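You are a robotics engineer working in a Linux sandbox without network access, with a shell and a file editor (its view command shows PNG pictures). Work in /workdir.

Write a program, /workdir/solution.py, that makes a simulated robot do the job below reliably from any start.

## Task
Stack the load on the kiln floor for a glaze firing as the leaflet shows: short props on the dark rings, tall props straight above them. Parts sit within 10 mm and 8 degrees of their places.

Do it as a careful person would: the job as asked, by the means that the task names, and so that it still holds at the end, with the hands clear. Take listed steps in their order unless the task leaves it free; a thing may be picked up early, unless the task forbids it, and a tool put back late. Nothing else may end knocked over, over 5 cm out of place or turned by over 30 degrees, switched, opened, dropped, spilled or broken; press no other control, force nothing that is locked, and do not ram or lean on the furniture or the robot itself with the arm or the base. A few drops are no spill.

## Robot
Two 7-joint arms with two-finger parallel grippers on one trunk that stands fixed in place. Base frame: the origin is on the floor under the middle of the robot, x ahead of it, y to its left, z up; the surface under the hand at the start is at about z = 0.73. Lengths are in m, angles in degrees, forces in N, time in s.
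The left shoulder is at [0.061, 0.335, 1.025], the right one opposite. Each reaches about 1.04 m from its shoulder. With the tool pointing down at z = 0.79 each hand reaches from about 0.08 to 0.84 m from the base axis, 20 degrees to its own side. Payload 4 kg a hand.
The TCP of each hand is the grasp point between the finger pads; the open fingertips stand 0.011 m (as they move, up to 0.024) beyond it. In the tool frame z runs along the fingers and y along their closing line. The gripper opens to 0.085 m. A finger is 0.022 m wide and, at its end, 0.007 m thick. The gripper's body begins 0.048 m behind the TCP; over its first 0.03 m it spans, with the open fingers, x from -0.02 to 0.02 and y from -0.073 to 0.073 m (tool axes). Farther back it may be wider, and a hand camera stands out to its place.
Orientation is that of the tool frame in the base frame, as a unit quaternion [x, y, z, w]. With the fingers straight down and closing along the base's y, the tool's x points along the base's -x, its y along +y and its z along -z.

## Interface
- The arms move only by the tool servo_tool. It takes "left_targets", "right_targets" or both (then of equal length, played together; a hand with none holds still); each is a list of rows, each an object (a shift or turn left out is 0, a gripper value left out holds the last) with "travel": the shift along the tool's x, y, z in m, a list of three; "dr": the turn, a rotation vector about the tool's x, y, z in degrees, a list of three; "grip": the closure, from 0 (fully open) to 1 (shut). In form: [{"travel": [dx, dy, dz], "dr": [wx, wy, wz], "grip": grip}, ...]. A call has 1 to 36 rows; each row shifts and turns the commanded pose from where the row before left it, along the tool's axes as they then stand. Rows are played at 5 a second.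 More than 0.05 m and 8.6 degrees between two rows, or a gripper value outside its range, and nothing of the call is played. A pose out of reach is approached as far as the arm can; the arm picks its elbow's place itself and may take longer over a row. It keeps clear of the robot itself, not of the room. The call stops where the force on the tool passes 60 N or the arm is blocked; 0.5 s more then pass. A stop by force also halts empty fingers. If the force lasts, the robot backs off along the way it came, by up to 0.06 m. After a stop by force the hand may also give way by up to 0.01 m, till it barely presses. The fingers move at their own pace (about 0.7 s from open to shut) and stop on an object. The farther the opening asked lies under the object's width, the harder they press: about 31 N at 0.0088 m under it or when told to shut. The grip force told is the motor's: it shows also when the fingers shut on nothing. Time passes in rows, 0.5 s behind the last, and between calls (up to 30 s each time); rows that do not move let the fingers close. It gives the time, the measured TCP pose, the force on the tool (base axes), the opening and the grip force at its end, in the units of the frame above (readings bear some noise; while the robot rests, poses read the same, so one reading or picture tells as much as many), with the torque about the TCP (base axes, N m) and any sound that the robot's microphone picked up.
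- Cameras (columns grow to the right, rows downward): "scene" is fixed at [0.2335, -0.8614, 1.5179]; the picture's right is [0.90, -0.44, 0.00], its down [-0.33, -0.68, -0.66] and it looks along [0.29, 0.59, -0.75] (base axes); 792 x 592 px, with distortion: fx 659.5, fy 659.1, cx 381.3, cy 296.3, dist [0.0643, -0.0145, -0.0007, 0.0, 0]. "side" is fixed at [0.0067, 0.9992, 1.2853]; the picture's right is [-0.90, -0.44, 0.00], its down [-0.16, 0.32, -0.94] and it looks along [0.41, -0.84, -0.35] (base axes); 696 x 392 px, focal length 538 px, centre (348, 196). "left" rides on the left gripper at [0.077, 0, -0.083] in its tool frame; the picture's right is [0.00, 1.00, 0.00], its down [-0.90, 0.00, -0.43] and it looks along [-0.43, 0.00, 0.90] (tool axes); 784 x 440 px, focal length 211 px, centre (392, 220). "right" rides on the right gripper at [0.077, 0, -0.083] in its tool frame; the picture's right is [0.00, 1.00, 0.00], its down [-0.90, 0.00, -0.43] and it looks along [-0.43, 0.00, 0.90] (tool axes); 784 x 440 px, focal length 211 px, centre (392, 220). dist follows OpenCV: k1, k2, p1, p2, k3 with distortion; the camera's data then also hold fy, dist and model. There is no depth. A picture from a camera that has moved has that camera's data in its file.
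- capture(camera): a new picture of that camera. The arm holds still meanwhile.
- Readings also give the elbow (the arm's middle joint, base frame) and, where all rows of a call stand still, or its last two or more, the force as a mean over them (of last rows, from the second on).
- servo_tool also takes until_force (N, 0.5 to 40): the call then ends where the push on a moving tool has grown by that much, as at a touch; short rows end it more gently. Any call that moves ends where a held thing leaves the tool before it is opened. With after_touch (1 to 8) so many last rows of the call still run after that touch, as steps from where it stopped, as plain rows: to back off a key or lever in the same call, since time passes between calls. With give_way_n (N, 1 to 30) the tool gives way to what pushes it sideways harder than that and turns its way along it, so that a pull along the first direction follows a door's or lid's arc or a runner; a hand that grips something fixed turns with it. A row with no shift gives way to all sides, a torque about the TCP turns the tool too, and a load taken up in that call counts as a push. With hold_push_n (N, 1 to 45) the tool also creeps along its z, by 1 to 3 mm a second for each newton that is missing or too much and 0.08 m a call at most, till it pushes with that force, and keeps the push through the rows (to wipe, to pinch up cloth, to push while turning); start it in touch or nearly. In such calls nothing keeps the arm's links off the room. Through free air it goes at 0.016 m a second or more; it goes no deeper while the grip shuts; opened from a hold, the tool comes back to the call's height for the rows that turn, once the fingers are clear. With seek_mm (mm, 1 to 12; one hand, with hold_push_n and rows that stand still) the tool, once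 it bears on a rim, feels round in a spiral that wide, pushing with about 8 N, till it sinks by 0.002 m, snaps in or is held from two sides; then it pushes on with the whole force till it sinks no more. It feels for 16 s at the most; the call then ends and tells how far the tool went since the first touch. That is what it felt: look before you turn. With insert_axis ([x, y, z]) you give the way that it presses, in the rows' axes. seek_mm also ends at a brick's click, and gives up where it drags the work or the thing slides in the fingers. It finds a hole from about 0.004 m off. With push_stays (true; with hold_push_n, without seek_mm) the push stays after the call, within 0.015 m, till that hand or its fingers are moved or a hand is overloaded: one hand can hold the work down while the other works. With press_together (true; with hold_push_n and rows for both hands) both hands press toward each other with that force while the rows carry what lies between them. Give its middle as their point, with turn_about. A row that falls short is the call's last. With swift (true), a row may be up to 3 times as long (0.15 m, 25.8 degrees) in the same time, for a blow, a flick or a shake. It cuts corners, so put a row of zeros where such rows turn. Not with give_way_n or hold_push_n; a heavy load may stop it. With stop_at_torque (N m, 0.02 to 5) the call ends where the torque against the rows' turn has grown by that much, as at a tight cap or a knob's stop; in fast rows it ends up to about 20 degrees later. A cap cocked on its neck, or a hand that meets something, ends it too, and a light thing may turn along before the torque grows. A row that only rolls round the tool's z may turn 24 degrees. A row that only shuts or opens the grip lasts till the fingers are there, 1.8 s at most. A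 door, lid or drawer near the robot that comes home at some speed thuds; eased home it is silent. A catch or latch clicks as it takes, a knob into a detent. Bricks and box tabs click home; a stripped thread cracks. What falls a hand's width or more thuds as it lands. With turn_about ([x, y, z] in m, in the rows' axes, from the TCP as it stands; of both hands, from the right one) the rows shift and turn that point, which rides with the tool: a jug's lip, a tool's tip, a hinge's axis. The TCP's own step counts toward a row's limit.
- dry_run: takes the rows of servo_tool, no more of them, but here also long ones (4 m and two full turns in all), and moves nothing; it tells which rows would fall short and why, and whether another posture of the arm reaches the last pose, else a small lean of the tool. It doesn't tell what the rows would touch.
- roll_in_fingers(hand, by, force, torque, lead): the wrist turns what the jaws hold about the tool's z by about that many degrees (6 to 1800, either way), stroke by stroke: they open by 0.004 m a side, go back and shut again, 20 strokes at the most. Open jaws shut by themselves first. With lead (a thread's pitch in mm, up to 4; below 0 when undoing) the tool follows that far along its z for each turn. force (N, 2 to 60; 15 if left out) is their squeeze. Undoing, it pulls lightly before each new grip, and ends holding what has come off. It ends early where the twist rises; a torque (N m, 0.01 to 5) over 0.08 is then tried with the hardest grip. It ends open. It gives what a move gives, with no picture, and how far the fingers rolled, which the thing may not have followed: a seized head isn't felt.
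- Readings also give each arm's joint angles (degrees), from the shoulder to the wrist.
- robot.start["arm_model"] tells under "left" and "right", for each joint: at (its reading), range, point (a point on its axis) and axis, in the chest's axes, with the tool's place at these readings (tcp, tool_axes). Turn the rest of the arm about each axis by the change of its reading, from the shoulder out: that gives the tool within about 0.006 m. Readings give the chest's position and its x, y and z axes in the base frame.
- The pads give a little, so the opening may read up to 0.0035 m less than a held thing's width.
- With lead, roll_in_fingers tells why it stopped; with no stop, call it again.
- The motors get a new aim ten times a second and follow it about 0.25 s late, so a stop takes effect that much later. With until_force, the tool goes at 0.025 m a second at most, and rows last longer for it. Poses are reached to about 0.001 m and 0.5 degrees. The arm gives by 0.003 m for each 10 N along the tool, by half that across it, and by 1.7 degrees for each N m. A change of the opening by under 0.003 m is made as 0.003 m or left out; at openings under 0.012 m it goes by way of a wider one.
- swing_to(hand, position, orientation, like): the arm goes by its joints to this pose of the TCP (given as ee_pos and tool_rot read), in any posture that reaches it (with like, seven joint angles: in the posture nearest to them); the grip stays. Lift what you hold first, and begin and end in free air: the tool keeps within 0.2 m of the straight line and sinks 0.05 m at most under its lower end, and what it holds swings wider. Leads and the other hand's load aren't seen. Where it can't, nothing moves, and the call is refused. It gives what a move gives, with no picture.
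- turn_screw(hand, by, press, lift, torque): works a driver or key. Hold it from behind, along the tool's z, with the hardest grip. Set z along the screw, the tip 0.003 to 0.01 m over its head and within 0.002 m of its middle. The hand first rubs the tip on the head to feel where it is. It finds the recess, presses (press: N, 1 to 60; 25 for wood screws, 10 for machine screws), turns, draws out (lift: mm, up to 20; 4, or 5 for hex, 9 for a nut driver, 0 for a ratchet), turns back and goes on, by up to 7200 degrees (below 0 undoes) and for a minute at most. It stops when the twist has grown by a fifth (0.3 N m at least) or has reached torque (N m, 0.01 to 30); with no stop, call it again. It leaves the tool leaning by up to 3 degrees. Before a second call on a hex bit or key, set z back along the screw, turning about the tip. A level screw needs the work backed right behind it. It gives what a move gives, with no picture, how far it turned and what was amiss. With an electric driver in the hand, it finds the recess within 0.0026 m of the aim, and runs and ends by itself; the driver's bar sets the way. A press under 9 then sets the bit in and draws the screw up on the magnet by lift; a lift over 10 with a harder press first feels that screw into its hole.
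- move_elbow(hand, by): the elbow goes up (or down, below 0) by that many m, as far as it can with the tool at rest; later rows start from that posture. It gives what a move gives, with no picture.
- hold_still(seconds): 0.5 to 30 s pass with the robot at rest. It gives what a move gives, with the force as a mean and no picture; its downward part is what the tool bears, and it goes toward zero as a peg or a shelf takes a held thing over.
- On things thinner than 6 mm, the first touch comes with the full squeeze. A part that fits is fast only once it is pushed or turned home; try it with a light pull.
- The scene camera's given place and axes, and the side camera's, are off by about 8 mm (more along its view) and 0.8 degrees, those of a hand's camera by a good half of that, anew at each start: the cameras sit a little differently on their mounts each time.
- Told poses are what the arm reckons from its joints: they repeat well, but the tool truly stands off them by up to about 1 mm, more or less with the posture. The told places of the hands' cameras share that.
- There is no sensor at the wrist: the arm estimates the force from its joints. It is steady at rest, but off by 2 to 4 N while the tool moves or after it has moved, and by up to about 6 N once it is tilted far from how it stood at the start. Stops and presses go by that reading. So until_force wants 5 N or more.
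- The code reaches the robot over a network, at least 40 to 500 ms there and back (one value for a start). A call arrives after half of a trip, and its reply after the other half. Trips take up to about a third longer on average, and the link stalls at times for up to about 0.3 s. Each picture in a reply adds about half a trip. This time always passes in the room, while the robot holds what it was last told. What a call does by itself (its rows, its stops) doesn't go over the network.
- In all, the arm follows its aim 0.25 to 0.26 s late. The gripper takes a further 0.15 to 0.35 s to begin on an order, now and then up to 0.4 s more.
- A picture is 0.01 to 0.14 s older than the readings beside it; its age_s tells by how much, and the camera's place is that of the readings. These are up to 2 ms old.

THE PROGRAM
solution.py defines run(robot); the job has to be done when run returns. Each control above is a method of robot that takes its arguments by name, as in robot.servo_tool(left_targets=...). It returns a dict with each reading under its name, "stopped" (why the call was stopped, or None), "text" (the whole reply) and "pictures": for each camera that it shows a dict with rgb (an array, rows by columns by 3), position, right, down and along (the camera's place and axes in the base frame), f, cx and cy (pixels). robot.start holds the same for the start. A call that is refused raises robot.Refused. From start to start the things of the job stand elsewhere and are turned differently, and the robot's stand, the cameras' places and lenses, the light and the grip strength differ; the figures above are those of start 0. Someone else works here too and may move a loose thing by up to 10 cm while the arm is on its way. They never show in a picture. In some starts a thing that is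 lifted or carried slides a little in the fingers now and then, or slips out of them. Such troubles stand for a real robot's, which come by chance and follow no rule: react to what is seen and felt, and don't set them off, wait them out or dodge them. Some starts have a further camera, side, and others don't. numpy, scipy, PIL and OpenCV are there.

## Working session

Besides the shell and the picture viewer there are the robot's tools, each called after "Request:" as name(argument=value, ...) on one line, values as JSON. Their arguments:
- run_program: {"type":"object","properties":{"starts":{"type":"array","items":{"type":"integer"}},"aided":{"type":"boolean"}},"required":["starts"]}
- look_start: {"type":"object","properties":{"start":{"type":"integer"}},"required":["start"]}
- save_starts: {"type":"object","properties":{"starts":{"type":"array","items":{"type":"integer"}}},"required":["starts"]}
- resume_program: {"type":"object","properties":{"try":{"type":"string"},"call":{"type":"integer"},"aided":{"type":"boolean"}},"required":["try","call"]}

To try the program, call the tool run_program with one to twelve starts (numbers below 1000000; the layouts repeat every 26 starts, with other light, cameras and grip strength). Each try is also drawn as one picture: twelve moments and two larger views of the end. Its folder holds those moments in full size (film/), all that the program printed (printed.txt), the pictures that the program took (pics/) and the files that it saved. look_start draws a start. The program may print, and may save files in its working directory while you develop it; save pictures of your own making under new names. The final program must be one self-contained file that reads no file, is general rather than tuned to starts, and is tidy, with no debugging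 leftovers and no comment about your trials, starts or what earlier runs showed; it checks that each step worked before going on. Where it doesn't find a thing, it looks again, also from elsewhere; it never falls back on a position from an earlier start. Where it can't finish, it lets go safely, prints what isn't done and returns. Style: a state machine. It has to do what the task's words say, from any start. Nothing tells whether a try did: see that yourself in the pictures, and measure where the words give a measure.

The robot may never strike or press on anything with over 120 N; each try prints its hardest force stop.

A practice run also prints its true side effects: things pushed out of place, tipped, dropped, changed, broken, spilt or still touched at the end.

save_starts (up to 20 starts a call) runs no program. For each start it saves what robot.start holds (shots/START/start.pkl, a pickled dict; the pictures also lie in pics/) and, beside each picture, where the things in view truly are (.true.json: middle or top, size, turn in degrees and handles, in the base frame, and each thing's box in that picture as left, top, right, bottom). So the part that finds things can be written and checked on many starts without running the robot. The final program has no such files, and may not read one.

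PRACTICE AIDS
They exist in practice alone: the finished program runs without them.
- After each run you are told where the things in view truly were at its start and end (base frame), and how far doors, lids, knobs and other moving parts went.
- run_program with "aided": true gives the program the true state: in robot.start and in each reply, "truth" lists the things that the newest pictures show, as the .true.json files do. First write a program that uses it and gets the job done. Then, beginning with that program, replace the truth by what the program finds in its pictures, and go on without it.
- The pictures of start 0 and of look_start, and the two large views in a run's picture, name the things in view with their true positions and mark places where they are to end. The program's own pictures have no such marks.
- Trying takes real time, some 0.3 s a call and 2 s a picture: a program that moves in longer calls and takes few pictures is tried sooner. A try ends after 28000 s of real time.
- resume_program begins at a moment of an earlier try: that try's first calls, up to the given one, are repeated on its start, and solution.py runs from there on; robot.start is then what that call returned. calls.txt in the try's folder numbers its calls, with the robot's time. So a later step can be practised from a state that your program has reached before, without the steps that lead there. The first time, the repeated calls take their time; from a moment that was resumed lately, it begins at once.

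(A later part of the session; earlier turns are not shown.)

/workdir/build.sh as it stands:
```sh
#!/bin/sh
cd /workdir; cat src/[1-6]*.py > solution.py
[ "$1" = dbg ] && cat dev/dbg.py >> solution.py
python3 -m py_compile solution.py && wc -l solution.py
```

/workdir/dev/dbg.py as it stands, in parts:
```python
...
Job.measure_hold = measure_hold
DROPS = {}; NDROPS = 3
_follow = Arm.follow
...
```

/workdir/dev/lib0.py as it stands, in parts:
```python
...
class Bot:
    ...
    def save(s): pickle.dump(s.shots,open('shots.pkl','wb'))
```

Request:
run_program(starts=[120,121,122,123,124,125,126,127,128,129], aided=false)

```text
start 120: the program ran to its end; ended at 907 s after 451 calls; force stops 0; side effects: none; picture: runs/029_start120/film.png
truly, at the start (base frame, m): kiln floor middle [0.463, 0.0, 0.761], turned -90.0 degrees; short kiln prop middle [0.507, 0.381, 0.76], turned 173.0 degrees; short kiln prop middle [0.263, 0.312, 0.76], turned -8.0 degrees; short kiln prop middle [0.3, 0.24, 0.76], turned -90.0 degrees; vented kiln batt middle [0.505, 0.255, 0.751], turned -90.0 degrees; tall kiln prop middle [0.302, -0.316, 0.77], turned -152.0 degrees; tall kiln prop middle [0.374, -0.498, 0.761], turned -15.0 degrees; tall kiln prop middle [0.285, -0.256, 0.77], turned 83.0 degrees; vented kiln batt middle [0.505, -0.255, 0.751], turned -90.0 degrees; salt dish middle [0.434, 0.397, 0.752], turned -39.0 degrees; small tumbler middle [0.388, -0.204, 0.764], turned -62.0 degrees; salt dish middle [0.355, 0.282, 0.752], turned 68.0 degrees; small tumbler middle [0.561, -0.428, 0.749], turned 3.0 degrees; cone pack middle [0.315, 0.186, 0.756], turned 82.0 degrees; egg cup middle [0.455, -0.473, 0.751], turned 26.0 degrees; little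 jar middle [0.38, 0.19, 0.76], turned -90.0 degrees
truly, at the end (base frame, m): kiln floor middle [0.463, 0.0, 0.761], turned -90.0 degrees; short kiln prop middle [0.519, 0.001, 0.805], turned -113.0 degrees; short kiln prop middle [0.424, -0.065, 0.805], turned -174.0 degrees; short kiln prop middle [0.424, 0.067, 0.805], turned 119.0 degrees; vented kiln batt middle [0.47, 0.001, 0.901], turned -90.0 degrees; tall kiln prop middle [0.425, -0.066, 0.866], turned 118.0 degrees; tall kiln prop middle [0.516, 0.0, 0.866], turned 167.0 degrees; tall kiln prop middle [0.423, 0.066, 0.866], turned 172.0 degrees; vented kiln batt middle [0.47, 0.0, 0.83], turned -90.0 degrees; salt dish middle [0.499, -0.058, 0.797], turned 65.0 degrees; small tumbler middle [0.499, 0.058, 0.86], turned -151.0 degrees; salt dish middle [0.499, 0.059, 0.797], turned 115.0 degrees; small tumbler middle [0.497, -0.057, 0.86], turned 75.0 degrees; cone pack middle [0.427, -0.001, 0.801], turned -90.0 degrees; egg cup middle [0.428, 0.0, 0.856], turned 43.0 degrees; little jar middle [0.498, 0.059, 0.927], turned -15.0 degrees
The load is stacked.

start 121: the program ran to its end; ended at 830 s after 428 calls; force stops 0; side effects: none; picture: runs/029_start121/film.png
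truly, at the start (base frame, m): kiln floor middle [0.413, 0.05, 0.761], turned -90.0 degrees; short kiln prop middle [0.212, 0.403, 0.76], turned 119.0 degrees; short kiln prop middle [0.27, 0.37, 0.76], turned -146.0 degrees; short kiln prop middle [0.25, 0.29, 0.76], turned -90.0 degrees; vented kiln batt middle [0.455, 0.305, 0.751], turned -90.0 degrees; tall kiln prop middle [0.338, -0.399, 0.761], turned 134.0 degrees; tall kiln prop middle [0.257, -0.407, 0.761], turned 170.0 degrees; tall kiln prop middle [0.411, -0.404, 0.761], turned -94.0 degrees; vented kiln batt middle [0.455, -0.205, 0.751], turned -90.0 degrees; salt dish middle [0.318, 0.429, 0.752], turned 76.0 degrees; small tumbler middle [0.33, -0.305, 0.764], turned -90.0 degrees; salt dish middle [0.391, 0.43, 0.752], turned 77.0 degrees; small tumbler middle [0.35, -0.239, 0.764], turned 125.0 degrees; cone pack middle [0.225, 0.233, 0.756], turned -31.0 degrees; egg cup middle [0.347, -0.158, 0.76], turned -97.0 degrees; little jar middle [0.33, 0.24, 0.76], turned -90.0 degrees
truly, at the end (base frame, m): kiln floor middle [0.413, 0.05, 0.761], turned -90.0 degrees; short kiln prop middle [0.467, 0.05, 0.805], turned -10.0 degrees; short kiln prop middle [0.374, -0.015, 0.805], turned 47.0 degrees; short kiln prop middle [0.374, 0.117, 0.805], turned -180.0 degrees; vented kiln batt middle [0.42, 0.05, 0.83], turned -90.0 degrees; tall kiln prop middle [0.374, 0.115, 0.866], turned 88.0 degrees; tall kiln prop middle [0.467, 0.05, 0.866], turned 129.0 degrees; tall kiln prop middle [0.374, -0.015, 0.866], turned 40.0 degrees; vented kiln batt middle [0.42, 0.05, 0.901], turned -90.0 degrees; salt dish middle [0.451, -0.008, 0.797], turned 121.0 degrees; small tumbler middle [0.449, -0.009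, 0.86], turned -150.0 degrees; salt dish middle [0.45, 0.107, 0.797], turned 46.0 degrees; small tumbler middle [0.449, 0.106, 0.86], turned 17.0 degrees; cone pack middle [0.379, 0.05, 0.801], turned -90.0 degrees; egg cup middle [0.378, 0.051, 0.856], turned -23.0 degrees; little jar middle [0.45, 0.108, 0.927], turned -10.0 degrees
Halted in CARRY: stopped in row 15 (left hand): the held thing left the tool; the commanded pose is now the measured one
The load is stacked.

start 122: the program ran to its end; ended at 296 s after 160 calls; force stops 0; side effects: none; picture: runs/029_start122/film.png
truly, at the start (base frame, m): kiln floor middle [0.413, -0.05, 0.761], turned -90.0 degrees; short kiln prop middle [0.209, 0.24, 0.76], turned 163.0 degrees; short kiln prop middle [0.248, 0.313, 0.76], turned -67.0 degrees; short kiln prop middle [0.25, 0.19, 0.76], turned -90.0 degrees; vented kiln batt middle [0.455, 0.205, 0.751], turned -90.0 degrees; tall kiln prop middle [0.34, -0.578, 0.761], turned -53.0 degrees; tall kiln prop middle [0.459, -0.484, 0.761], turned 89.0 degrees; tall kiln prop middle [0.28, -0.32, 0.77], turned -20.0 degrees; vented kiln batt middle [0.455, -0.305, 0.751], turned -90.0 degrees; salt dish middle [0.372, 0.337, 0.752], turned -155.0 degrees; small tumbler middle [0.343, -0.352, 0.764], turned 81.0 degrees; salt dish middle [0.33, 0.225, 0.752], turned -90.0 degrees; small tumbler middle [0.41, -0.437, 0.764], turned 178.0 degrees; cone pack middle [0.321, 0.089, 0.756], turned -8.0 degrees; egg cup middle [0.26, -0.4, 0.76], turned 178.0 degrees; little jar middle [0.33, 0.14, 0.76], turned -90.0 degrees
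truly, at the end (base frame, m): kiln floor middle [0.413, -0.05, 0.761], turned -90.0 degrees; short kiln prop middle [0.373, -0.115, 0.805], turned -1.0 degrees; short kiln prop middle [0.468, -0.049, 0.805], turned -156.0 degrees; short kiln prop middle [0.374, 0.016, 0.805], turned 122.0 degrees; vented kiln batt middle [0.455, 0.205, 0.751], turned -90.0 degrees; tall kiln prop middle [0.34, -0.578, 0.761], turned -53.0 degrees; tall kiln prop middle [0.459, -0.484, 0.761], turned 89.0 degrees; tall kiln prop middle [0.28, -0.32, 0.77], turned -20.0 degrees; vented kiln batt middle [0.455, -0.305, 0.751], turned -90.0 degrees; salt dish middle [0.372, 0.337, 0.752], turned -155.0 degrees; small tumbler middle [0.343, -0.352, 0.764], turned 81.0 degrees; salt dish middle [0.33, 0.225, 0.752], turned -90.0 degrees; small tumbler middle [0.41, -0.437, 0.764], turned 178.0 degrees; cone pack middle [0.323, 0.083, 0.756], turned -7.0 degrees; egg cup middle [0.26, -0.4, 0.76], turned 178.0 degrees; little jar middle [0.33, 0.141, 0.76], turned -90.0 degrees
Halted in SET_DOWN: the cone pack has turned in the fingers
Halted in CARRY: the right arm fell short
Halted in CARRY: the right arm fell short
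Halted in CARRY: the right arm fell short
Halted in CARRY: the right arm fell short
Halted in CARRY: the right arm fell short
Halted in CARRY: the right arm fell short
Halted in CARRY: the right arm fell short
Halted in CARRY: the right arm fell short
Halted in CARRY: the right arm fell short
Halted in CARRY: the right arm fell short
Can't go on: too many tries at getting past a halt
Not done: step 3 cone pack, step 3 salt dish, step 3 salt dish, step 4 batt, step 5 tall prop, step 5 tall prop, step 5 tall prop, step 6 egg cup, step 6 tumbler, step 6 tumbler, step 7 batt, step 8 cup, step 8 disc, step 8 jar, step 9 vase, step 9 lid

start 123: the program ran to its end; ended at 823 s after 427 calls; force stops 0; side effects: none; picture: runs/029_start123/film.png
truly, at the start (base frame, m): kiln floor middle [0.572, 0.158, 0.761], turned 178.0 degrees; short kiln prop middle [0.415, 0.539, 0.743], turned -174.0 degrees; short kiln prop middle [0.597, 0.485, 0.76], turned 9.0 degrees; short kiln prop middle [0.398, 0.343, 0.76], turned -89.0 degrees; vented kiln batt middle [0.603, 0.361, 0.751], turned -89.0 degrees; tall kiln prop middle [0.605, -0.267, 0.77], turned 61.0 degrees; tall kiln prop middle [0.405, -0.394, 0.761], turned 22.0 degrees; tall kiln prop middle [0.472, -0.155, 0.77], turned -81.0 degrees; vented kiln batt middle [0.61, -0.148, 0.751], turned -89.0 degrees; salt dish middle [0.491, 0.46, 0.752], turned -58.0 degrees; small tumbler middle [0.449, -0.258, 0.764], turned -161.0 degrees; salt dish middle [0.361, 0.397, 0.752], turned 87.0 degrees; small tumbler middle [0.524, -0.389, 0.755], turned 37.0 degrees; cone pack middle [0.384, 0.289, 0.756], turned -53.0 degrees; egg cup middle [0.465, -0.073, 0.76], turned -50.0 degrees; little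 jar middle [0.484, 0.338, 0.76], turned -85.0 degrees
truly, at the end (base frame, m): kiln floor middle [0.572, 0.158, 0.761], turned 178.0 degrees; short kiln prop middle [0.57, 0.103, 0.805], turned 93.0 degrees; short kiln prop middle [0.507, 0.2, 0.805], turned -172.0 degrees; short kiln prop middle [0.64, 0.195, 0.805], turned 75.0 degrees; vented kiln batt middle [0.572, 0.149, 0.83], turned -2.0 degrees; tall kiln prop middle [0.508, 0.2, 0.866], turned 15.0 degrees; tall kiln prop middle [0.572, 0.102, 0.866], turned -57.0 degrees; tall kiln prop middle [0.639, 0.196, 0.866], turned -54.0 degrees; vented kiln batt middle [0.573, 0.151, 0.901], turned 178.0 degrees; salt dish middle [0.63, 0.12, 0.797], turned 154.0 degrees; small tumbler middle [0.628, 0.12, 0.86], turned -45.0 degrees; salt dish middle [0.513, 0.124, 0.797], turned 42.0 degrees; small tumbler middle [0.514, 0.124, 0.86], turned -27.0 degrees; cone pack middle [0.573, 0.192, 0.801], turned 178.0 degrees; egg cup middle [0.573, 0.192, 0.856], turned 99.0 degrees; little jar middle [0.63, 0.12, 0.927], turned -86.0 degrees
The load is stacked.

start 124: the program ran to its end; ended at 863 s after 439 calls; force stops 0; side effects: none; picture: runs/029_start124/film.png
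truly, at the start (base frame, m): kiln floor middle [0.516, 0.089, 0.761], turned -176.0 degrees; short kiln prop middle [0.343, 0.54, 0.743], turned 4.0 degrees; short kiln prop middle [0.35, 0.4, 0.76], turned -90.0 degrees; short kiln prop middle [0.425, 0.342, 0.76], turned -156.0 degrees; vented kiln batt middle [0.555, 0.355, 0.751], turned -90.0 degrees; tall kiln prop middle [0.388, -0.105, 0.77], turned -82.0 degrees; tall kiln prop middle [0.35, -0.2, 0.77], turned -90.0 degrees; tall kiln prop middle [0.422, -0.274, 0.77], turned 178.0 degrees; vented kiln batt middle [0.555, -0.155, 0.751], turned -90.0 degrees; salt dish middle [0.457, 0.508, 0.75], turned 131.0 degrees; small tumbler middle [0.346, -0.379, 0.755], turned -106.0 degrees; salt dish middle [0.436, 0.405, 0.752], turned 71.0 degrees; small tumbler middle [0.496, -0.373, 0.755], turned 25.0 degrees; cone pack middle [0.368, 0.279, 0.756], turned 162.0 degrees; egg cup middle [0.331, -0.11, 0.76], turned 123.0 degrees; little jar middle [0.445, 0.259, 0.76], turned 155.0 degrees
truly, at the end (base frame, m): kiln floor middle [0.516, 0.089, 0.761], turned -176.0 degrees; short kiln prop middle [0.519, 0.033, 0.805], turned -122.0 degrees; short kiln prop middle [0.447, 0.124, 0.805], turned -85.0 degrees; short kiln prop middle [0.579, 0.131, 0.805], turned 28.0 degrees; vented kiln batt middle [0.516, 0.081, 0.901], turned 4.0 degrees; tall kiln prop middle [0.579, 0.133, 0.866], turned 12.0 degrees; tall kiln prop middle [0.447, 0.124, 0.866], turned -146.0 degrees; tall kiln prop middle [0.519, 0.035, 0.866], turned -9.0 degrees; vented kiln batt middle [0.515, 0.081, 0.83], turned 4.0 degrees; salt dish middle [0.46, 0.049, 0.797], turned -169.0 degrees; small tumbler middle [0.458, 0.05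, 0.86], turned 47.0 degrees; salt dish middle [0.574, 0.056, 0.797], turned 119.0 degrees; small tumbler middle [0.573, 0.057, 0.86], turned 164.0 degrees; cone pack middle [0.512, 0.123, 0.801], turned -177.0 degrees; egg cup middle [0.512, 0.123, 0.856], turned -83.0 degrees; little jar middle [0.576, 0.057, 0.927], turned -80.0 degrees
Halted in CARRY: stopped in row 14 (right hand): the held thing left the tool; the commanded pose is now the measured one
The load is stacked.

start 125: the program ran to its end; ended at 732 s after 413 calls; force stops 0; side effects: none; picture: runs/029_start125/film.png
truly, at the start (base frame, m): kiln floor middle [0.463, 0.1, 0.761], turned -90.0 degrees; short kiln prop middle [0.443, 0.537, 0.743], turned 178.0 degrees; short kiln prop middle [0.319, 0.408, 0.76], turned 68.0 degrees; short kiln prop middle [0.3, 0.34, 0.76], turned -90.0 degrees; vented kiln batt middle [0.505, 0.355, 0.751], turned -90.0 degrees; tall kiln prop middle [0.397, -0.358, 0.761], turned -109.0 degrees; tall kiln prop middle [0.324, -0.161, 0.77], turned -101.0 degrees; tall kiln prop middle [0.464, -0.348, 0.761], turned -102.0 degrees; vented kiln batt middle [0.505, -0.155, 0.751], turned -90.0 degrees; salt dish middle [0.277, 0.495, 0.752], turned 160.0 degrees; small tumbler middle [0.305, -0.228, 0.764], turned -68.0 degrees; salt dish middle [0.38, 0.375, 0.752], turned -90.0 degrees; small tumbler middle [0.38, -0.18, 0.764], turned -90.0 degrees; cone pack middle [0.297, 0.289, 0.756], turned -15.0 degrees; egg cup middle [0.38, -0.105, 0.76], turned -90.0 degrees; little jar middle [0.38, 0.29, 0.76], turned -90.0 degrees
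truly, at the end (base frame, m): kiln floor middle [0.463, 0.1, 0.761], turned -90.0 degrees; short kiln prop middle [0.517, 0.099, 0.805], turned 39.0 degrees; short kiln prop middle [0.424, 0.033, 0.805], turned -37.0 degrees; short kiln prop middle [0.425, 0.166, 0.805], turned -135.0 degrees; vented kiln batt middle [0.471, 0.099, 0.83], turned -90.0 degrees; tall kiln prop middle [0.518, 0.1, 0.866], turned 162.0 degrees; tall kiln prop middle [0.424, 0.165, 0.866], turned -87.0 degrees; tall kiln prop middle [0.424, 0.034, 0.866], turned 49.0 degrees; vented kiln batt middle [0.472, 0.1, 0.901], turned 90.0 degrees; salt dish middle [0.499, 0.042, 0.797], turned -169.0 degrees; small tumbler middle [0.5, 0.042, 0.86], turned -174.0 degrees; salt dish middle [0.5, 0.157, 0.797], turned 165.0 degrees; small tumbler middle [0.5, 0.157, 0.86], turned -180.0 degrees; cone pack middle [0.429, 0.099, 0.801], turned -90.0 degrees; egg cup middle [0.429, 0.1, 0.856], turned -61.0 degrees; little jar middle [0.5, 0.158, 0.927], turned 120.0 degrees
The load is stacked.

start 126: the program ran to its end; ended at 773 s after 406 calls; force stops 0; side effects: none; picture: runs/029_start126/film.png
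truly, at the start (base frame, m): kiln floor middle [0.563, -0.05, 0.761], turned -90.0 degrees; short kiln prop middle [0.586, 0.339, 0.76], turned 56.0 degrees; short kiln prop middle [0.515, 0.342, 0.76], turned -100.0 degrees; short kiln prop middle [0.38, 0.175, 0.76], turned -75.0 degrees; vented kiln batt middle [0.605, 0.205, 0.751], turned -90.0 degrees; tall kiln prop middle [0.589, -0.448, 0.77], turned -24.0 degrees; tall kiln prop middle [0.461, -0.501, 0.761], turned -27.0 degrees; tall kiln prop middle [0.412, -0.275, 0.77], turned 156.0 degrees; vented kiln batt middle [0.605, -0.305, 0.751], turned -90.0 degrees; salt dish middle [0.446, 0.328, 0.752], turned -170.0 degrees; small tumbler middle [0.415, -0.391, 0.764], turned -84.0 degrees; salt dish middle [0.48, 0.225, 0.752], turned -90.0 degrees; small tumbler middle [0.48, -0.33, 0.764], turned -90.0 degrees; cone pack middle [0.425, 0.114, 0.756], turned 70.0 degrees; egg cup middle [0.501, -0.222, 0.76], turned 25.0 degrees; little jar middle [0.48, 0.14, 0.76], turned -90.0 degrees
truly, at the end (base frame, m): kiln floor middle [0.563, -0.05, 0.761], turned -90.0 degrees; short kiln prop middle [0.617, -0.05, 0.805], turned -34.0 degrees; short kiln prop middle [0.523, -0.115, 0.805], turned -84.0 degrees; short kiln prop middle [0.524, 0.015, 0.805], turned 16.0 degrees; vented kiln batt middle [0.572, -0.05, 0.901], turned 90.0 degrees; tall kiln prop middle [0.523, -0.115, 0.866], turned -39.0 degrees; tall kiln prop middle [0.616, -0.05, 0.866], turned 33.0 degrees; tall kiln prop middle [0.525, 0.017, 0.866], turned -40.0 degrees; vented kiln batt middle [0.57, -0.05, 0.83], turned -90.0 degrees; salt dish middle [0.6, -0.108, 0.797], turned -78.0 degrees; small tumbler middle [0.598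, -0.108, 0.86], turned 112.0 degrees; salt dish middle [0.598, 0.008, 0.797], turned 135.0 degrees; small tumbler middle [0.598, 0.008, 0.86], turned 30.0 degrees; cone pack middle [0.53, -0.05, 0.801], turned -90.0 degrees; egg cup middle [0.529, -0.049, 0.856], turned -156.0 degrees; little jar middle [0.599, 0.009, 0.927], turned 15.0 degrees
The load is stacked.

start 127: the program ran to its end; ended at 1024 s after 440 calls; force stops 0; side effects: none; picture: runs/029_start127/film.png
truly, at the start (base frame, m): kiln floor middle [0.463, 0.05, 0.761], turned -90.0 degrees; short kiln prop middle [0.261, 0.44, 0.76], turned -108.0 degrees; short kiln prop middle [0.261, 0.364, 0.76], turned -179.0 degrees; short kiln prop middle [0.325, 0.088, 0.76], turned -106.0 degrees; vented kiln batt middle [0.505, 0.305, 0.751], turned -90.0 degrees; tall kiln prop middle [0.297, -0.387, 0.743], turned 0.0 degrees; tall kiln prop middle [0.364, -0.223, 0.77], turned 99.0 degrees; tall kiln prop middle [0.3, -0.19, 0.77], turned -90.0 degrees; vented kiln batt middle [0.505, -0.205, 0.751], turned -90.0 degrees; salt dish middle [0.335, 0.436, 0.752], turned 74.0 degrees; small tumbler middle [0.482, -0.402, 0.749], turned -174.0 degrees; salt dish middle [0.442, 0.459, 0.749], turned -11.0 degrees; small tumbler middle [0.381, -0.45, 0.755], turned 107.0 degrees; cone pack middle [0.276, 0.245, 0.756], turned -128.0 degrees; egg cup middle [0.394, -0.274, 0.76], turned 180.0 degrees; little jar middle [0.393, 0.232, 0.76], turned 102.0 degrees
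truly, at the end (base frame, m): kiln floor middle [0.463, 0.05, 0.761], turned -90.0 degrees; short kiln prop middle [0.518, 0.05, 0.805], turned 101.0 degrees; short kiln prop middle [0.422, -0.014, 0.805], turned 30.0 degrees; short kiln prop middle [0.423, 0.117, 0.805], turned 121.0 degrees; vented kiln batt middle [0.47, 0.05, 0.901], turned -90.0 degrees; tall kiln prop middle [0.519, 0.048, 0.866], turned -43.0 degrees; tall kiln prop middle [0.426, -0.018, 0.866], turned -79.0 degrees; tall kiln prop middle [0.425, 0.118, 0.866], turned -150.0 degrees; vented kiln batt middle [0.47, 0.05, 0.83], turned -90.0 degrees; salt dish middle [0.498, -0.009, 0.797], turned 118.0 degrees; small tumbler middle [0.498, -0.007, 0.86], turned 84.0 degrees; salt dish middle [0.5, 0.108, 0.797], turned 15.0 degrees; small tumbler middle [0.498, 0.11, 0.86], turned 75.0 degrees; cone pack middle [0.43, 0.049, 0.801], turned -90.0 degrees; egg cup middle [0.429, 0.05, 0.856], turned -75.0 degrees; little jar middle [0.499, 0.108, 0.927], turned 163.0 degrees
The load is stacked.

start 128: the program ran to its end; ended at 1026 s after 456 calls; force stops 0; side effects: none; picture: runs/029_start128/film.png
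truly, at the start (base frame, m): kiln floor middle [0.559, 0.056, 0.761], turned -90.0 degrees; short kiln prop middle [0.543, 0.436, 0.76], turned 155.0 degrees; short kiln prop middle [0.403, 0.435, 0.76], turned 12.0 degrees; short kiln prop middle [0.419, 0.289, 0.76], turned 69.0 degrees; vented kiln batt middle [0.602, 0.31, 0.751], turned -90.0 degrees; tall kiln prop middle [0.62, -0.318, 0.77], turned -46.0 degrees; tall kiln prop middle [0.394, -0.243, 0.77], turned -90.0 degrees; tall kiln prop middle [0.456, -0.145, 0.77], turned 83.0 degrees; vented kiln batt middle [0.599, -0.2, 0.751], turned -90.0 degrees; salt dish middle [0.481, 0.453, 0.752], turned 153.0 degrees; small tumbler middle [0.564, -0.389, 0.749], turned 0.0 degrees; salt dish middle [0.444, 0.372, 0.752], turned -33.0 degrees; small tumbler middle [0.459, -0.441, 0.755], turned 18.0 degrees; cone pack middle [0.381, 0.225, 0.756], turned 123.0 degrees; egg cup middle [0.463, -0.218, 0.76], turned 75.0 degrees; little jar middle [0.477, 0.246, 0.76], turned -90.0 degrees
truly, at the end (base frame, m): kiln floor middle [0.559, 0.056, 0.761], turned -90.0 degrees; short kiln prop middle [0.519, -0.011, 0.805], turned -174.0 degrees; short kiln prop middle [0.613, 0.054, 0.805], turned -108.0 degrees; short kiln prop middle [0.52, 0.122, 0.805], turned 83.0 degrees; vented kiln batt middle [0.567, 0.055, 0.901], turned -91.0 degrees; tall kiln prop middle [0.614, 0.054, 0.866], turned 119.0 degrees; tall kiln prop middle [0.518, -0.009, 0.866], turned 46.0 degrees; tall kiln prop middle [0.52, 0.122, 0.866], turned 143.0 degrees; vented kiln batt middle [0.567, 0.055, 0.83], turned -91.0 degrees; salt dish middle [0.595, -0.003, 0.797], turned 138.0 degrees; small tumbler middle [0.593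, 0.0, 0.86], turned 151.0 degrees; salt dish middle [0.596, 0.113, 0.797], turned 179.0 degrees; small tumbler middle [0.596, 0.112, 0.86], turned -58.0 degrees; cone pack middle [0.524, 0.056, 0.801], turned -90.0 degrees; egg cup middle [0.524, 0.057, 0.856], turned -165.0 degrees; little jar middle [0.595, 0.113, 0.927], turned 44.0 degrees
The load is stacked.

start 129: the program ran to its end; ended at 829 s after 396 calls; force stops 0; side effects: none; picture: runs/029_start129/film.png
truly, at the start (base frame, m): kiln floor middle [0.462, 0.0, 0.761], turned -89.0 degrees; short kiln prop middle [0.256, 0.351, 0.76], turned -36.0 degrees; short kiln prop middle [0.488, 0.395, 0.76], turned -102.0 degrees; short kiln prop middle [0.296, 0.238, 0.76], turned -89.0 degrees; vented kiln batt middle [0.501, 0.256, 0.751], turned -89.0 degrees; tall kiln prop middle [0.395, -0.373, 0.77], turned -160.0 degrees; tall kiln prop middle [0.307, -0.4, 0.77], turned -82.0 degrees; tall kiln prop middle [0.322, -0.445, 0.761], turned -171.0 degrees; vented kiln batt middle [0.507, -0.254, 0.751], turned -89.0 degrees; salt dish middle [0.352, 0.258, 0.752], turned -82.0 degrees; small tumbler middle [0.459, -0.395, 0.764], turned 102.0 degrees; salt dish middle [0.434, 0.388, 0.752], turned 6.0 degrees; small tumbler middle [0.368, -0.178, 0.764], turned -155.0 degrees; cone pack middle [0.297, 0.168, 0.756], turned -89.0 degrees; egg cup middle [0.301, -0.239, 0.76], turned 134.0 degrees; little jar middle [0.37, 0.168, 0.76], turned 118.0 degrees
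truly, at the end (base frame, m): kiln floor middle [0.462, 0.0, 0.761], turned -89.0 degrees; short kiln prop middle [0.423, -0.067, 0.805], turned 11.0 degrees; short kiln prop middle [0.516, 0.001, 0.805], turned -101.0 degrees; short kiln prop middle [0.421, 0.065, 0.805], turned -73.0 degrees; vented kiln batt middle [0.469, 0.001, 0.83], turned -89.0 degrees; tall kiln prop middle [0.422, 0.064, 0.866], turned 65.0 degrees; tall kiln prop middle [0.425, -0.067, 0.866], turned 99.0 degrees; tall kiln prop middle [0.516, 0.001, 0.866], turned 8.0 degrees; vented kiln batt middle [0.47, 0.0, 0.901], turned -89.0 degrees; salt dish middle [0.497, 0.058, 0.797], turned -35.0 degrees; small tumbler middle [0.499, -0.057, 0.86], turned -60.0 degrees; salt dish middle [0.499, -0.058, 0.797], turned 83.0 degrees; small tumbler middle [0.498, 0.058, 0.86], turned 133.0 degrees; cone pack middle [0.428, 0.0, 0.801], turned -90.0 degrees; egg cup middle [0.427, 0.0, 0.856], turned -136.0 degrees; little jar middle [0.497, 0.059, 0.927], turned 60.0 degrees
The load is stacked.
```

View /workdir/runs/029_start122/film.png

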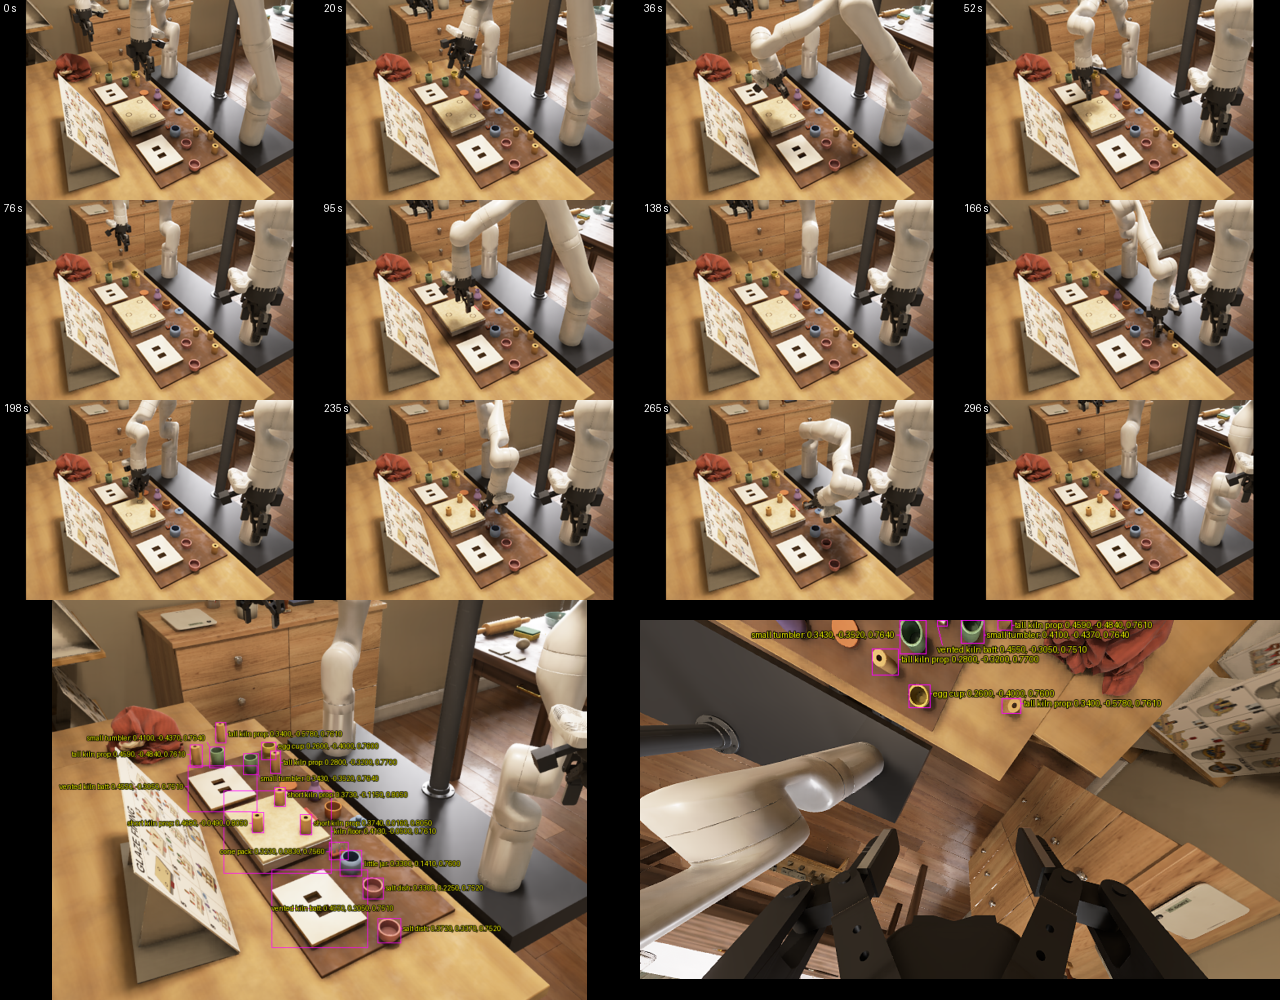

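```bash
cd /workdir && cp solution.py /tmp/solution_029.py && ls runs/029_start122 runs/029_start122/pics | tr '\n' ' '; echo; sed -n '95,162p' runs/029_start122/calls.txt | cut -c1-200; cat src/40_arm.py
```

```text
runs/029_start122: calls.txt film film.png pics printed.txt solution.py  runs/029_start122/pics: 000_left.json 000_left.png 000_right.json 000_right.png 000_scene.json 000_scene.png 000_side.json 000_side.png 009_left.json 009_left.png 012_left.json 012_left.png 014_left.json 014_left.png 017_left.json 017_left.png 019_left.json 019_left.png 026_right.json 026_right.png 028_right.json 028_right.png 031_right.json 031_right.png 033_right.json 033_right.png 036_right.json 036_right.png 038_right.json 038_right.png 040_right.json 040_right.png 043_right.json 043_right.png 045_right.json 045_right.png 047_right.json 047_right.png 055_left.json 055_left.png 057_left.json 057_left.png 059_left.json 059_left.png 062_left.json 062_left.png 064_left.json 064_left.png 066_left.json 066_left.png 072_right.json 072_right.png 074_right.json 074_right.png 077_right.json 077_right.png 081_right.json 081_right.png 083_right.json 083_right.png 086_right.json 086_right.png 089_right.json 089_right.png 091_right.json 091_right.png 096_right.json 096_right.png 101_right.json 101_right.png 103_right.json 103_right.png 105_right.json 105_right.png 108_right.json 108_right.png 111_right.json 111_right.png 115_right.json 115_right.png 120_right.json 120_right.png 122_right.json 122_right.png 124_right.json 124_right.png 127_right.json 127_right.png 130_right.json 130_right.png 134_right.json 134_right.png 139_right.json 139_right.png 141_right.json 141_right.png 143_right.json 143_right.png 146_right.json 146_right.png 147_right.json 147_right.png 149_right.json 149_right.png 153_right.json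 153_right.png 156_right.json 156_right.png 159_right.json 159_right.png 162_right.json 162_right.png 165_right.json 165_right.png 168_right.json 168_right.png 172_right.json 172_right.png 175_right.json 175_right.png 178_right.json 178_right.png 
95 203.8 s dry_run
96 210.0 s servo_tool
97 210.0 s capture
98 211.5 s servo_tool
99 211.5 s capture
100 214.2 s servo_tool
101 214.2 s capture
102 215.9 s servo_tool
103 217.0 s servo_tool
104 217.1 s capture
105 222.7 s servo_tool
106 222.8 s capture
107 224.8 s servo_tool
108 226.3 s servo_tool
109 227.8 s servo_tool
110 227.9 s capture
111 229.8 s dry_run
112 229.8 s dry_run
113 235.0 s servo_tool
114 235.1 s capture
115 236.5 s servo_tool
116 236.6 s capture
117 239.2 s servo_tool
118 239.3 s capture
119 241.4 s servo_tool
120 242.6 s servo_tool
121 242.6 s capture
122 242.8 s capture
123 244.0 s servo_tool
124 244.0 s capture
125 251.1 s servo_tool
126 251.9 s servo_tool
127 251.9 s capture
128 253.3 s servo_tool
129 254.0 s servo_tool
130 254.1 s capture
131 255.5 s servo_tool
132 256.2 s servo_tool
133 256.2 s capture
134 257.6 s servo_tool
135 258.4 s servo_tool
136 258.4 s capture
137 259.8 s servo_tool
138 260.6 s servo_tool
139 260.6 s capture
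140 262.0 s servo_tool
141 262.7 s servo_tool
142 262.8 s capture
143 264.2 s servo_tool
144 264.9 s servo_tool
145 265.0 s capture
146 266.4 s servo_tool
147 267.1 s servo_tool
148 267.2 s capture
149 268.5 s servo_tool
150 269.3 s servo_tool
151 269.3 s capture
152 270.7 s servo_tool
153 271.9 s servo_tool
154 276.8 s servo_tool
155 278.3 s servo_tool
156 279.9 s servo_tool
157 285.3 s servo_tool
158 287.6 s servo_tool
159 293.0 s swing_to
160 296.1 s servo_tool


# ---------------------------------------------------------------------------------------------
# The arms
# ---------------------------------------------------------------------------------------------

class Halted(Exception):
    """A move ended before its goal."""


class FellShort(Halted):
    """It ended so for want of reach, with nothing touched."""


class Arm:
    """One arm: its readings, a model of its reach with the elbow up, and its moves. The mount is the
    error of its camera's told place. The bias makes the tool's readings agree with that place, and
    the offset makes both agree with the other arm at the kiln."""

    def __init__(self, robot, name):
        self.robot, self.name, self.reading = robot, name, robot.start
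        model = robot.start["arm_model"][name]
        joints = np.array(model["point"] + [model["tcp"]]) + robot.start["chest position"]
        self.shoulder = joints[1]
        self.upper, self.fore, self.hand = length(joints[[3, 5, 7]] - joints[[1, 3, 5]])
        self.side = -np.sign(model["axis"][0][2])
        self.mount, self.bias, self.offset = np.zeros(6), np.zeros(3), np.zeros(3)
        self.aim = self.pose

    @property
    def pose(self):
        return Pose(self.reading[self.name + "_ee_pos"] + self.bias + self.offset,
                    Rotation.from_quat(self.reading[self.name + "_tool_rot"]).as_matrix())

    @property
    def gap(self):
        return self.reading[self.name + "_finger_gap"]

    @property
    def joints(self):
        return np.array(self.reading[self.name + "_joint angles"])

    def align(self, views, offset):
        """Finds the bias from views with the tool turned in several ways, and adds to the offset."""
        slopes = np.vstack([np.c_[np.eye(3), view.tool.R] for view in views])
        apart = np.concatenate([view.told.p + self.offset - view.tool.p for view in views])
        bias = np.linalg.lstsq(slopes, apart, rcond=1e-3)[0][:3]
        self.bias, self.offset, self.aim = self.bias + bias, self.offset + offset, self.aim.shifted(bias + offset)

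    def posture(self, pose):
        """Joint angles, wrist and elbow for these tool poses, with the elbow at its highest."""
        wrist = pose.p - self.hand * pose.axis
        span = wrist - self.shoulder
        far, a, b = length(span), self.upper, self.fore
        outward = unit(span * FLAT)
        lift = angle(span, UP) - np.degrees(np.arccos(np.clip((a * a + far * far - b * b) / (2 * a * far), -1, 1)))
        bend = np.degrees(np.arccos(np.clip((far * far - a * a - b * b) / (2 * a * b), -1, 1)))
        rise = np.radians(lift)[..., None]
        elbow = self.shoulder + a * (np.sin(rise) * outward + np.cos(rise) * UP)
        fore = unit(wrist - elbow)
        hinge = unit(np.cross(fore, pose.axis))
        joints = [-self.side * heading(span), lift, 0 * lift, bend,
                  self.side * angle_about(np.cross(UP, outward), hinge, fore), angle(fore, pose.axis),
                  self.side * angle_about(hinge, -pose.R[..., 1], pose.axis)]
        return np.stack(joints, -1), wrist, elbow

    def ease(self, pose):
        """Degrees left before a joint's end, a stretched arm or a straight wrist."""
        q = self.posture(pose)[0]
        return np.min([130 - np.abs(q[..., 0]), q[..., 3] - 14, 144 - q[..., 3], 120 - np.abs(q[..., 4]),
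                       q[..., 5] - 10, 114 - q[..., 5], 168 - np.abs(q[..., 6])], 0)

    def drawn_in(self, poses):
        """These poses, brought nearer where the arm would have to stretch too far."""
        span = poses.p - self.hand * poses.axis - self.shoulder
        most = np.sqrt(np.maximum((0.992 * (self.upper + self.fore)) ** 2 - span[..., 2] ** 2, 0))
        return poses.shifted(unit(span * FLAT) * np.minimum(most - length(span * FLAT), 0)[..., None])

    def sweep(self, start, goal):
        """Poses along a straight line, turning the way round that keeps the last joint in range."""
        ends = Pose.join([start, goal])
        lean = tipping(-UP, ends.axis)
        yaw = heading((turn(-lean) @ ends.R @ HAND_DOWN)[..., 0])
        q = self.posture(ends)[0]
        if length(start.p - self.aim.p) < 0.002 and start.twist_to(self.aim) < 1:
            q[0] = self.joints
        by_joints = -self.side * np.diff(q[:, 0] + q[:, 6])[0]
        swing = by_joints + wrap(yaw[1] - yaw[0] - by_joints)
        steps = int(max(length(goal.p - start.p) / 0.025, (abs(swing) + length(lean[1] - lean[0])) / 7.5)) + 1
        t = np.linspace(0, 1, steps + 1)
        return Pose(start.p + np.outer(t, goal.p - start.p),
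                    tool_axes(yaw[0] + swing * t, lean[0] + np.outer(t, lean[1] - lean[0])))

    def rows(self, path):
        """The path as rows for the robot, each from the one before."""
        path = Pose.join([self.aim, path])
        steps = path[:-1].inverse() @ path[1:]
        return [{"travel": p.tolist(), "dr": w.tolist()} for p, w in zip(steps.p, turn_vector(steps.R))]

    def reaches(self, path):
        """Asks the robot whether the arm can follow this path from where it is."""
        keep = np.union1d(np.linspace(0, len(path) - 1, 26).round().astype(int), np.argsort(self.ease(path))[:10])
        try:
            reply = self.robot.dry_run(**{self.name + "_targets": self.rows(path[keep])})
        except self.robot.Refused:
            return False
        return "fall short" not in reply["text"]

    def follow(self, path, gap=None, **options):
        """Plays a path and lets the arm come to rest. Raises Halted if it doesn't get to the end."""
        rows = []
        for row in self.rows(path):
            parts = int(max(length(np.array(row["travel"])) / 0.035, length(np.array(row["dr"])) / 8.2)) + 1
            rows += [{key: [x / parts for x in value] for key, value in row.items()} for _ in range(parts)]
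        if gap is not None:
            rows[0]["grip"] = float(np.clip(1 - gap / FULL_GAP, 0, 1))
        rows += [{}, {}]
        for first in range(0, len(rows), 36):
            self.reading = self.robot.servo_tool(**{self.name + "_targets": rows[first:first + 36]}, **options)
            if self.reading["stopped"] or "out of reach" in self.reading["text"]:
                break
        goal, now = Pose.join([path])[-1], self.pose
        if self.reading["stopped"] or length(now.p - goal.p) > 0.006 or now.twist_to(goal) > 3:
            self.aim = now
            raise Halted(self.reading["stopped"]) if self.reading["stopped"] else FellShort("the %s arm fell short" % self.name)
        self.aim = Pose((goal.p + now.p) / 2, goal.R @ turn(turn_vector(goal.R.T @ now.R) / 2))

    def go(self, goal, gap=None, **options):
        self.follow(self.sweep(self.aim, goal)[1:], gap, **options)

    def rise(self, height):
        """Draws the hand up, as far as the arm gets."""
        if height > 0:
            with contextlib.suppress(FellShort):
                self.follow(self.drawn_in(self.aim.raised(stairs(0, height))))

    def grip(self, gap):
        """Moves the fingers to this opening; 0 squeezes."""
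        closure = float(np.clip(1 - gap / FULL_GAP, 0, 1))
        self.reading = self.robot.servo_tool(**{self.name + "_targets": [{"grip": closure}, {}]})

    def cramped(self):
        """Whether the posture has drifted far from elbow-up."""
        return abs(self.joints[2]) > 50 or self.joints[5] < 5 or abs(self.joints[4]) > 120

    def swing(self, goal):
        """Goes by the joints to this pose with the elbow up. Wants free air all round."""
        try:
            self.reading = self.robot.swing_to(
                hand=self.name, position=goal.p.tolist(), like=self.posture(goal)[0].tolist(),
                orientation=Rotation.from_matrix(goal.R).as_quat().tolist())
        except self.robot.Refused as why:
            raise Halted(str(why))
        self.aim = self.pose
```

```bash
cd /workdir && sed -i 's/NDROPS = 3/NDROPS = 0/' dev/dbg.py && ./build.sh dbg && python3 - <<'E'
from PIL import Image
ims=[Image.open(f'runs/029_start122/pics/{n}_right.png') for n in (141,143,146,147)]
W=Image.new('RGB',(1568,880))
for i,m in enumerate(ims): W.paste(m,((i%2)*784,(i//2)*440))
W.save('view/a.png')
E
```

```text
1957 solution.py
```

View /workdir/view/a.png

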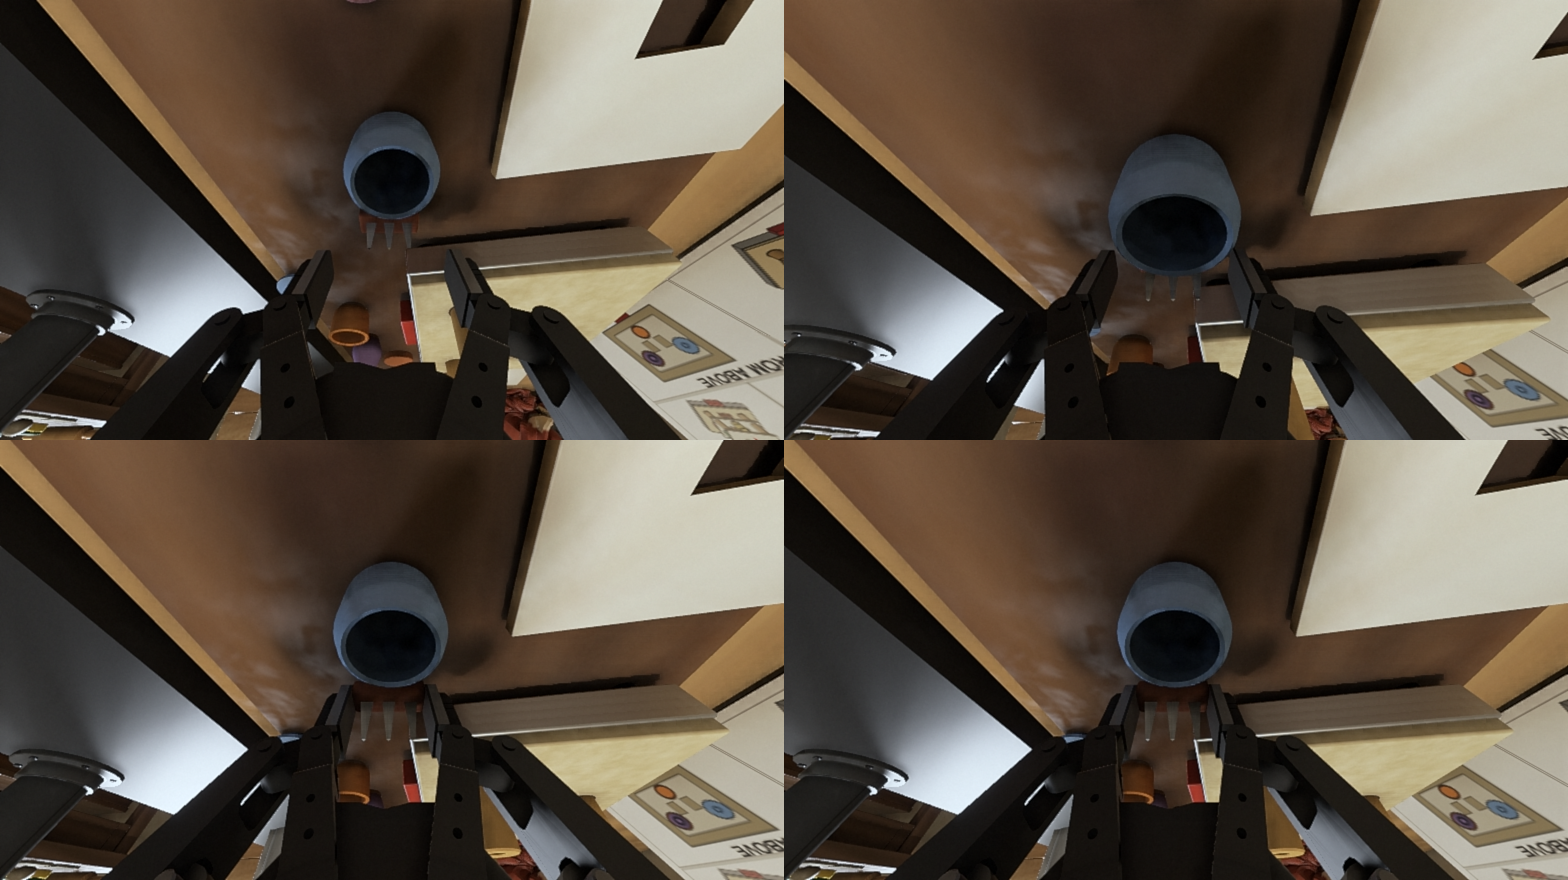

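Request:
run_program(starts=[122], aided=true)

```text
start 122: the program ran to its end; ended at 299 s after 161 calls; force stops 0; side effects: none; picture: runs/030_start122/film.png
truly, at the start (base frame, m): kiln floor middle [0.413, -0.05, 0.761], turned -90.0 degrees; short kiln prop middle [0.209, 0.24, 0.76], turned 163.0 degrees; short kiln prop middle [0.248, 0.313, 0.76], turned -67.0 degrees; short kiln prop middle [0.25, 0.19, 0.76], turned -90.0 degrees; vented kiln batt middle [0.455, 0.205, 0.751], turned -90.0 degrees; tall kiln prop middle [0.34, -0.578, 0.761], turned -53.0 degrees; tall kiln prop middle [0.459, -0.484, 0.761], turned 89.0 degrees; tall kiln prop middle [0.28, -0.32, 0.77], turned -20.0 degrees; vented kiln batt middle [0.455, -0.305, 0.751], turned -90.0 degrees; salt dish middle [0.372, 0.337, 0.752], turned -155.0 degrees; small tumbler middle [0.343, -0.352, 0.764], turned 81.0 degrees; salt dish middle [0.33, 0.225, 0.752], turned -90.0 degrees; small tumbler middle [0.41, -0.437, 0.764], turned 178.0 degrees; cone pack middle [0.321, 0.089, 0.756], turned -8.0 degrees; egg cup middle [0.26, -0.4, 0.76], turned 178.0 degrees; little jar middle [0.33, 0.14, 0.76], turned -90.0 degrees
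truly, at the end (base frame, m): kiln floor middle [0.413, -0.05, 0.761], turned -90.0 degrees; short kiln prop middle [0.373, -0.115, 0.805], turned 2.0 degrees; short kiln prop middle [0.467, -0.049, 0.805], turned 128.0 degrees; short kiln prop middle [0.374, 0.018, 0.805], turned 47.0 degrees; vented kiln batt middle [0.455, 0.205, 0.751], turned -90.0 degrees; tall kiln prop middle [0.34, -0.578, 0.761], turned -53.0 degrees; tall kiln prop middle [0.459, -0.484, 0.761], turned 89.0 degrees; tall kiln prop middle [0.28, -0.32, 0.77], turned -20.0 degrees; vented kiln batt middle [0.455, -0.305, 0.751], turned -90.0 degrees; salt dish middle [0.372, 0.337, 0.752], turned -155.0 degrees; small tumbler middle [0.343, -0.352, 0.764], turned 81.0 degrees; salt dish middle [0.33, 0.225, 0.752], turned -90.0 degrees; small tumbler middle [0.41, -0.437, 0.764], turned 178.0 degrees; cone pack middle [0.323, 0.084, 0.756], turned -6.0 degrees; egg cup middle [0.26, -0.4, 0.76], turned 178.0 degrees; little jar middle [0.33, 0.14, 0.76], turned -90.0 degrees
Halted in SET_DOWN: the cone pack has turned in the fingers
Halted in CARRY: the right arm fell short
Halted in CARRY: the right arm fell short
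Halted in CARRY: the right arm fell short
Halted in CARRY: the right arm fell short
Halted in CARRY: the right arm fell short
Halted in CARRY: the right arm fell short
Halted in CARRY: the right arm fell short
Halted in CARRY: the right arm fell short
Halted in CARRY: the right arm fell short
Halted in CARRY: the right arm fell short
Can't go on: too many tries at getting past a halt
Not done: step 3 cone pack, step 3 salt dish, step 3 salt dish, step 4 batt, step 5 tall prop, step 5 tall prop, step 5 tall prop, step 6 egg cup, step 6 tumbler, step 6 tumbler, step 7 batt, step 8 cup, step 8 disc, step 8 jar, step 9 vase, step 9 lid
t 299 calls 161 pics 57 real 197 cpu 35 mem 302
```

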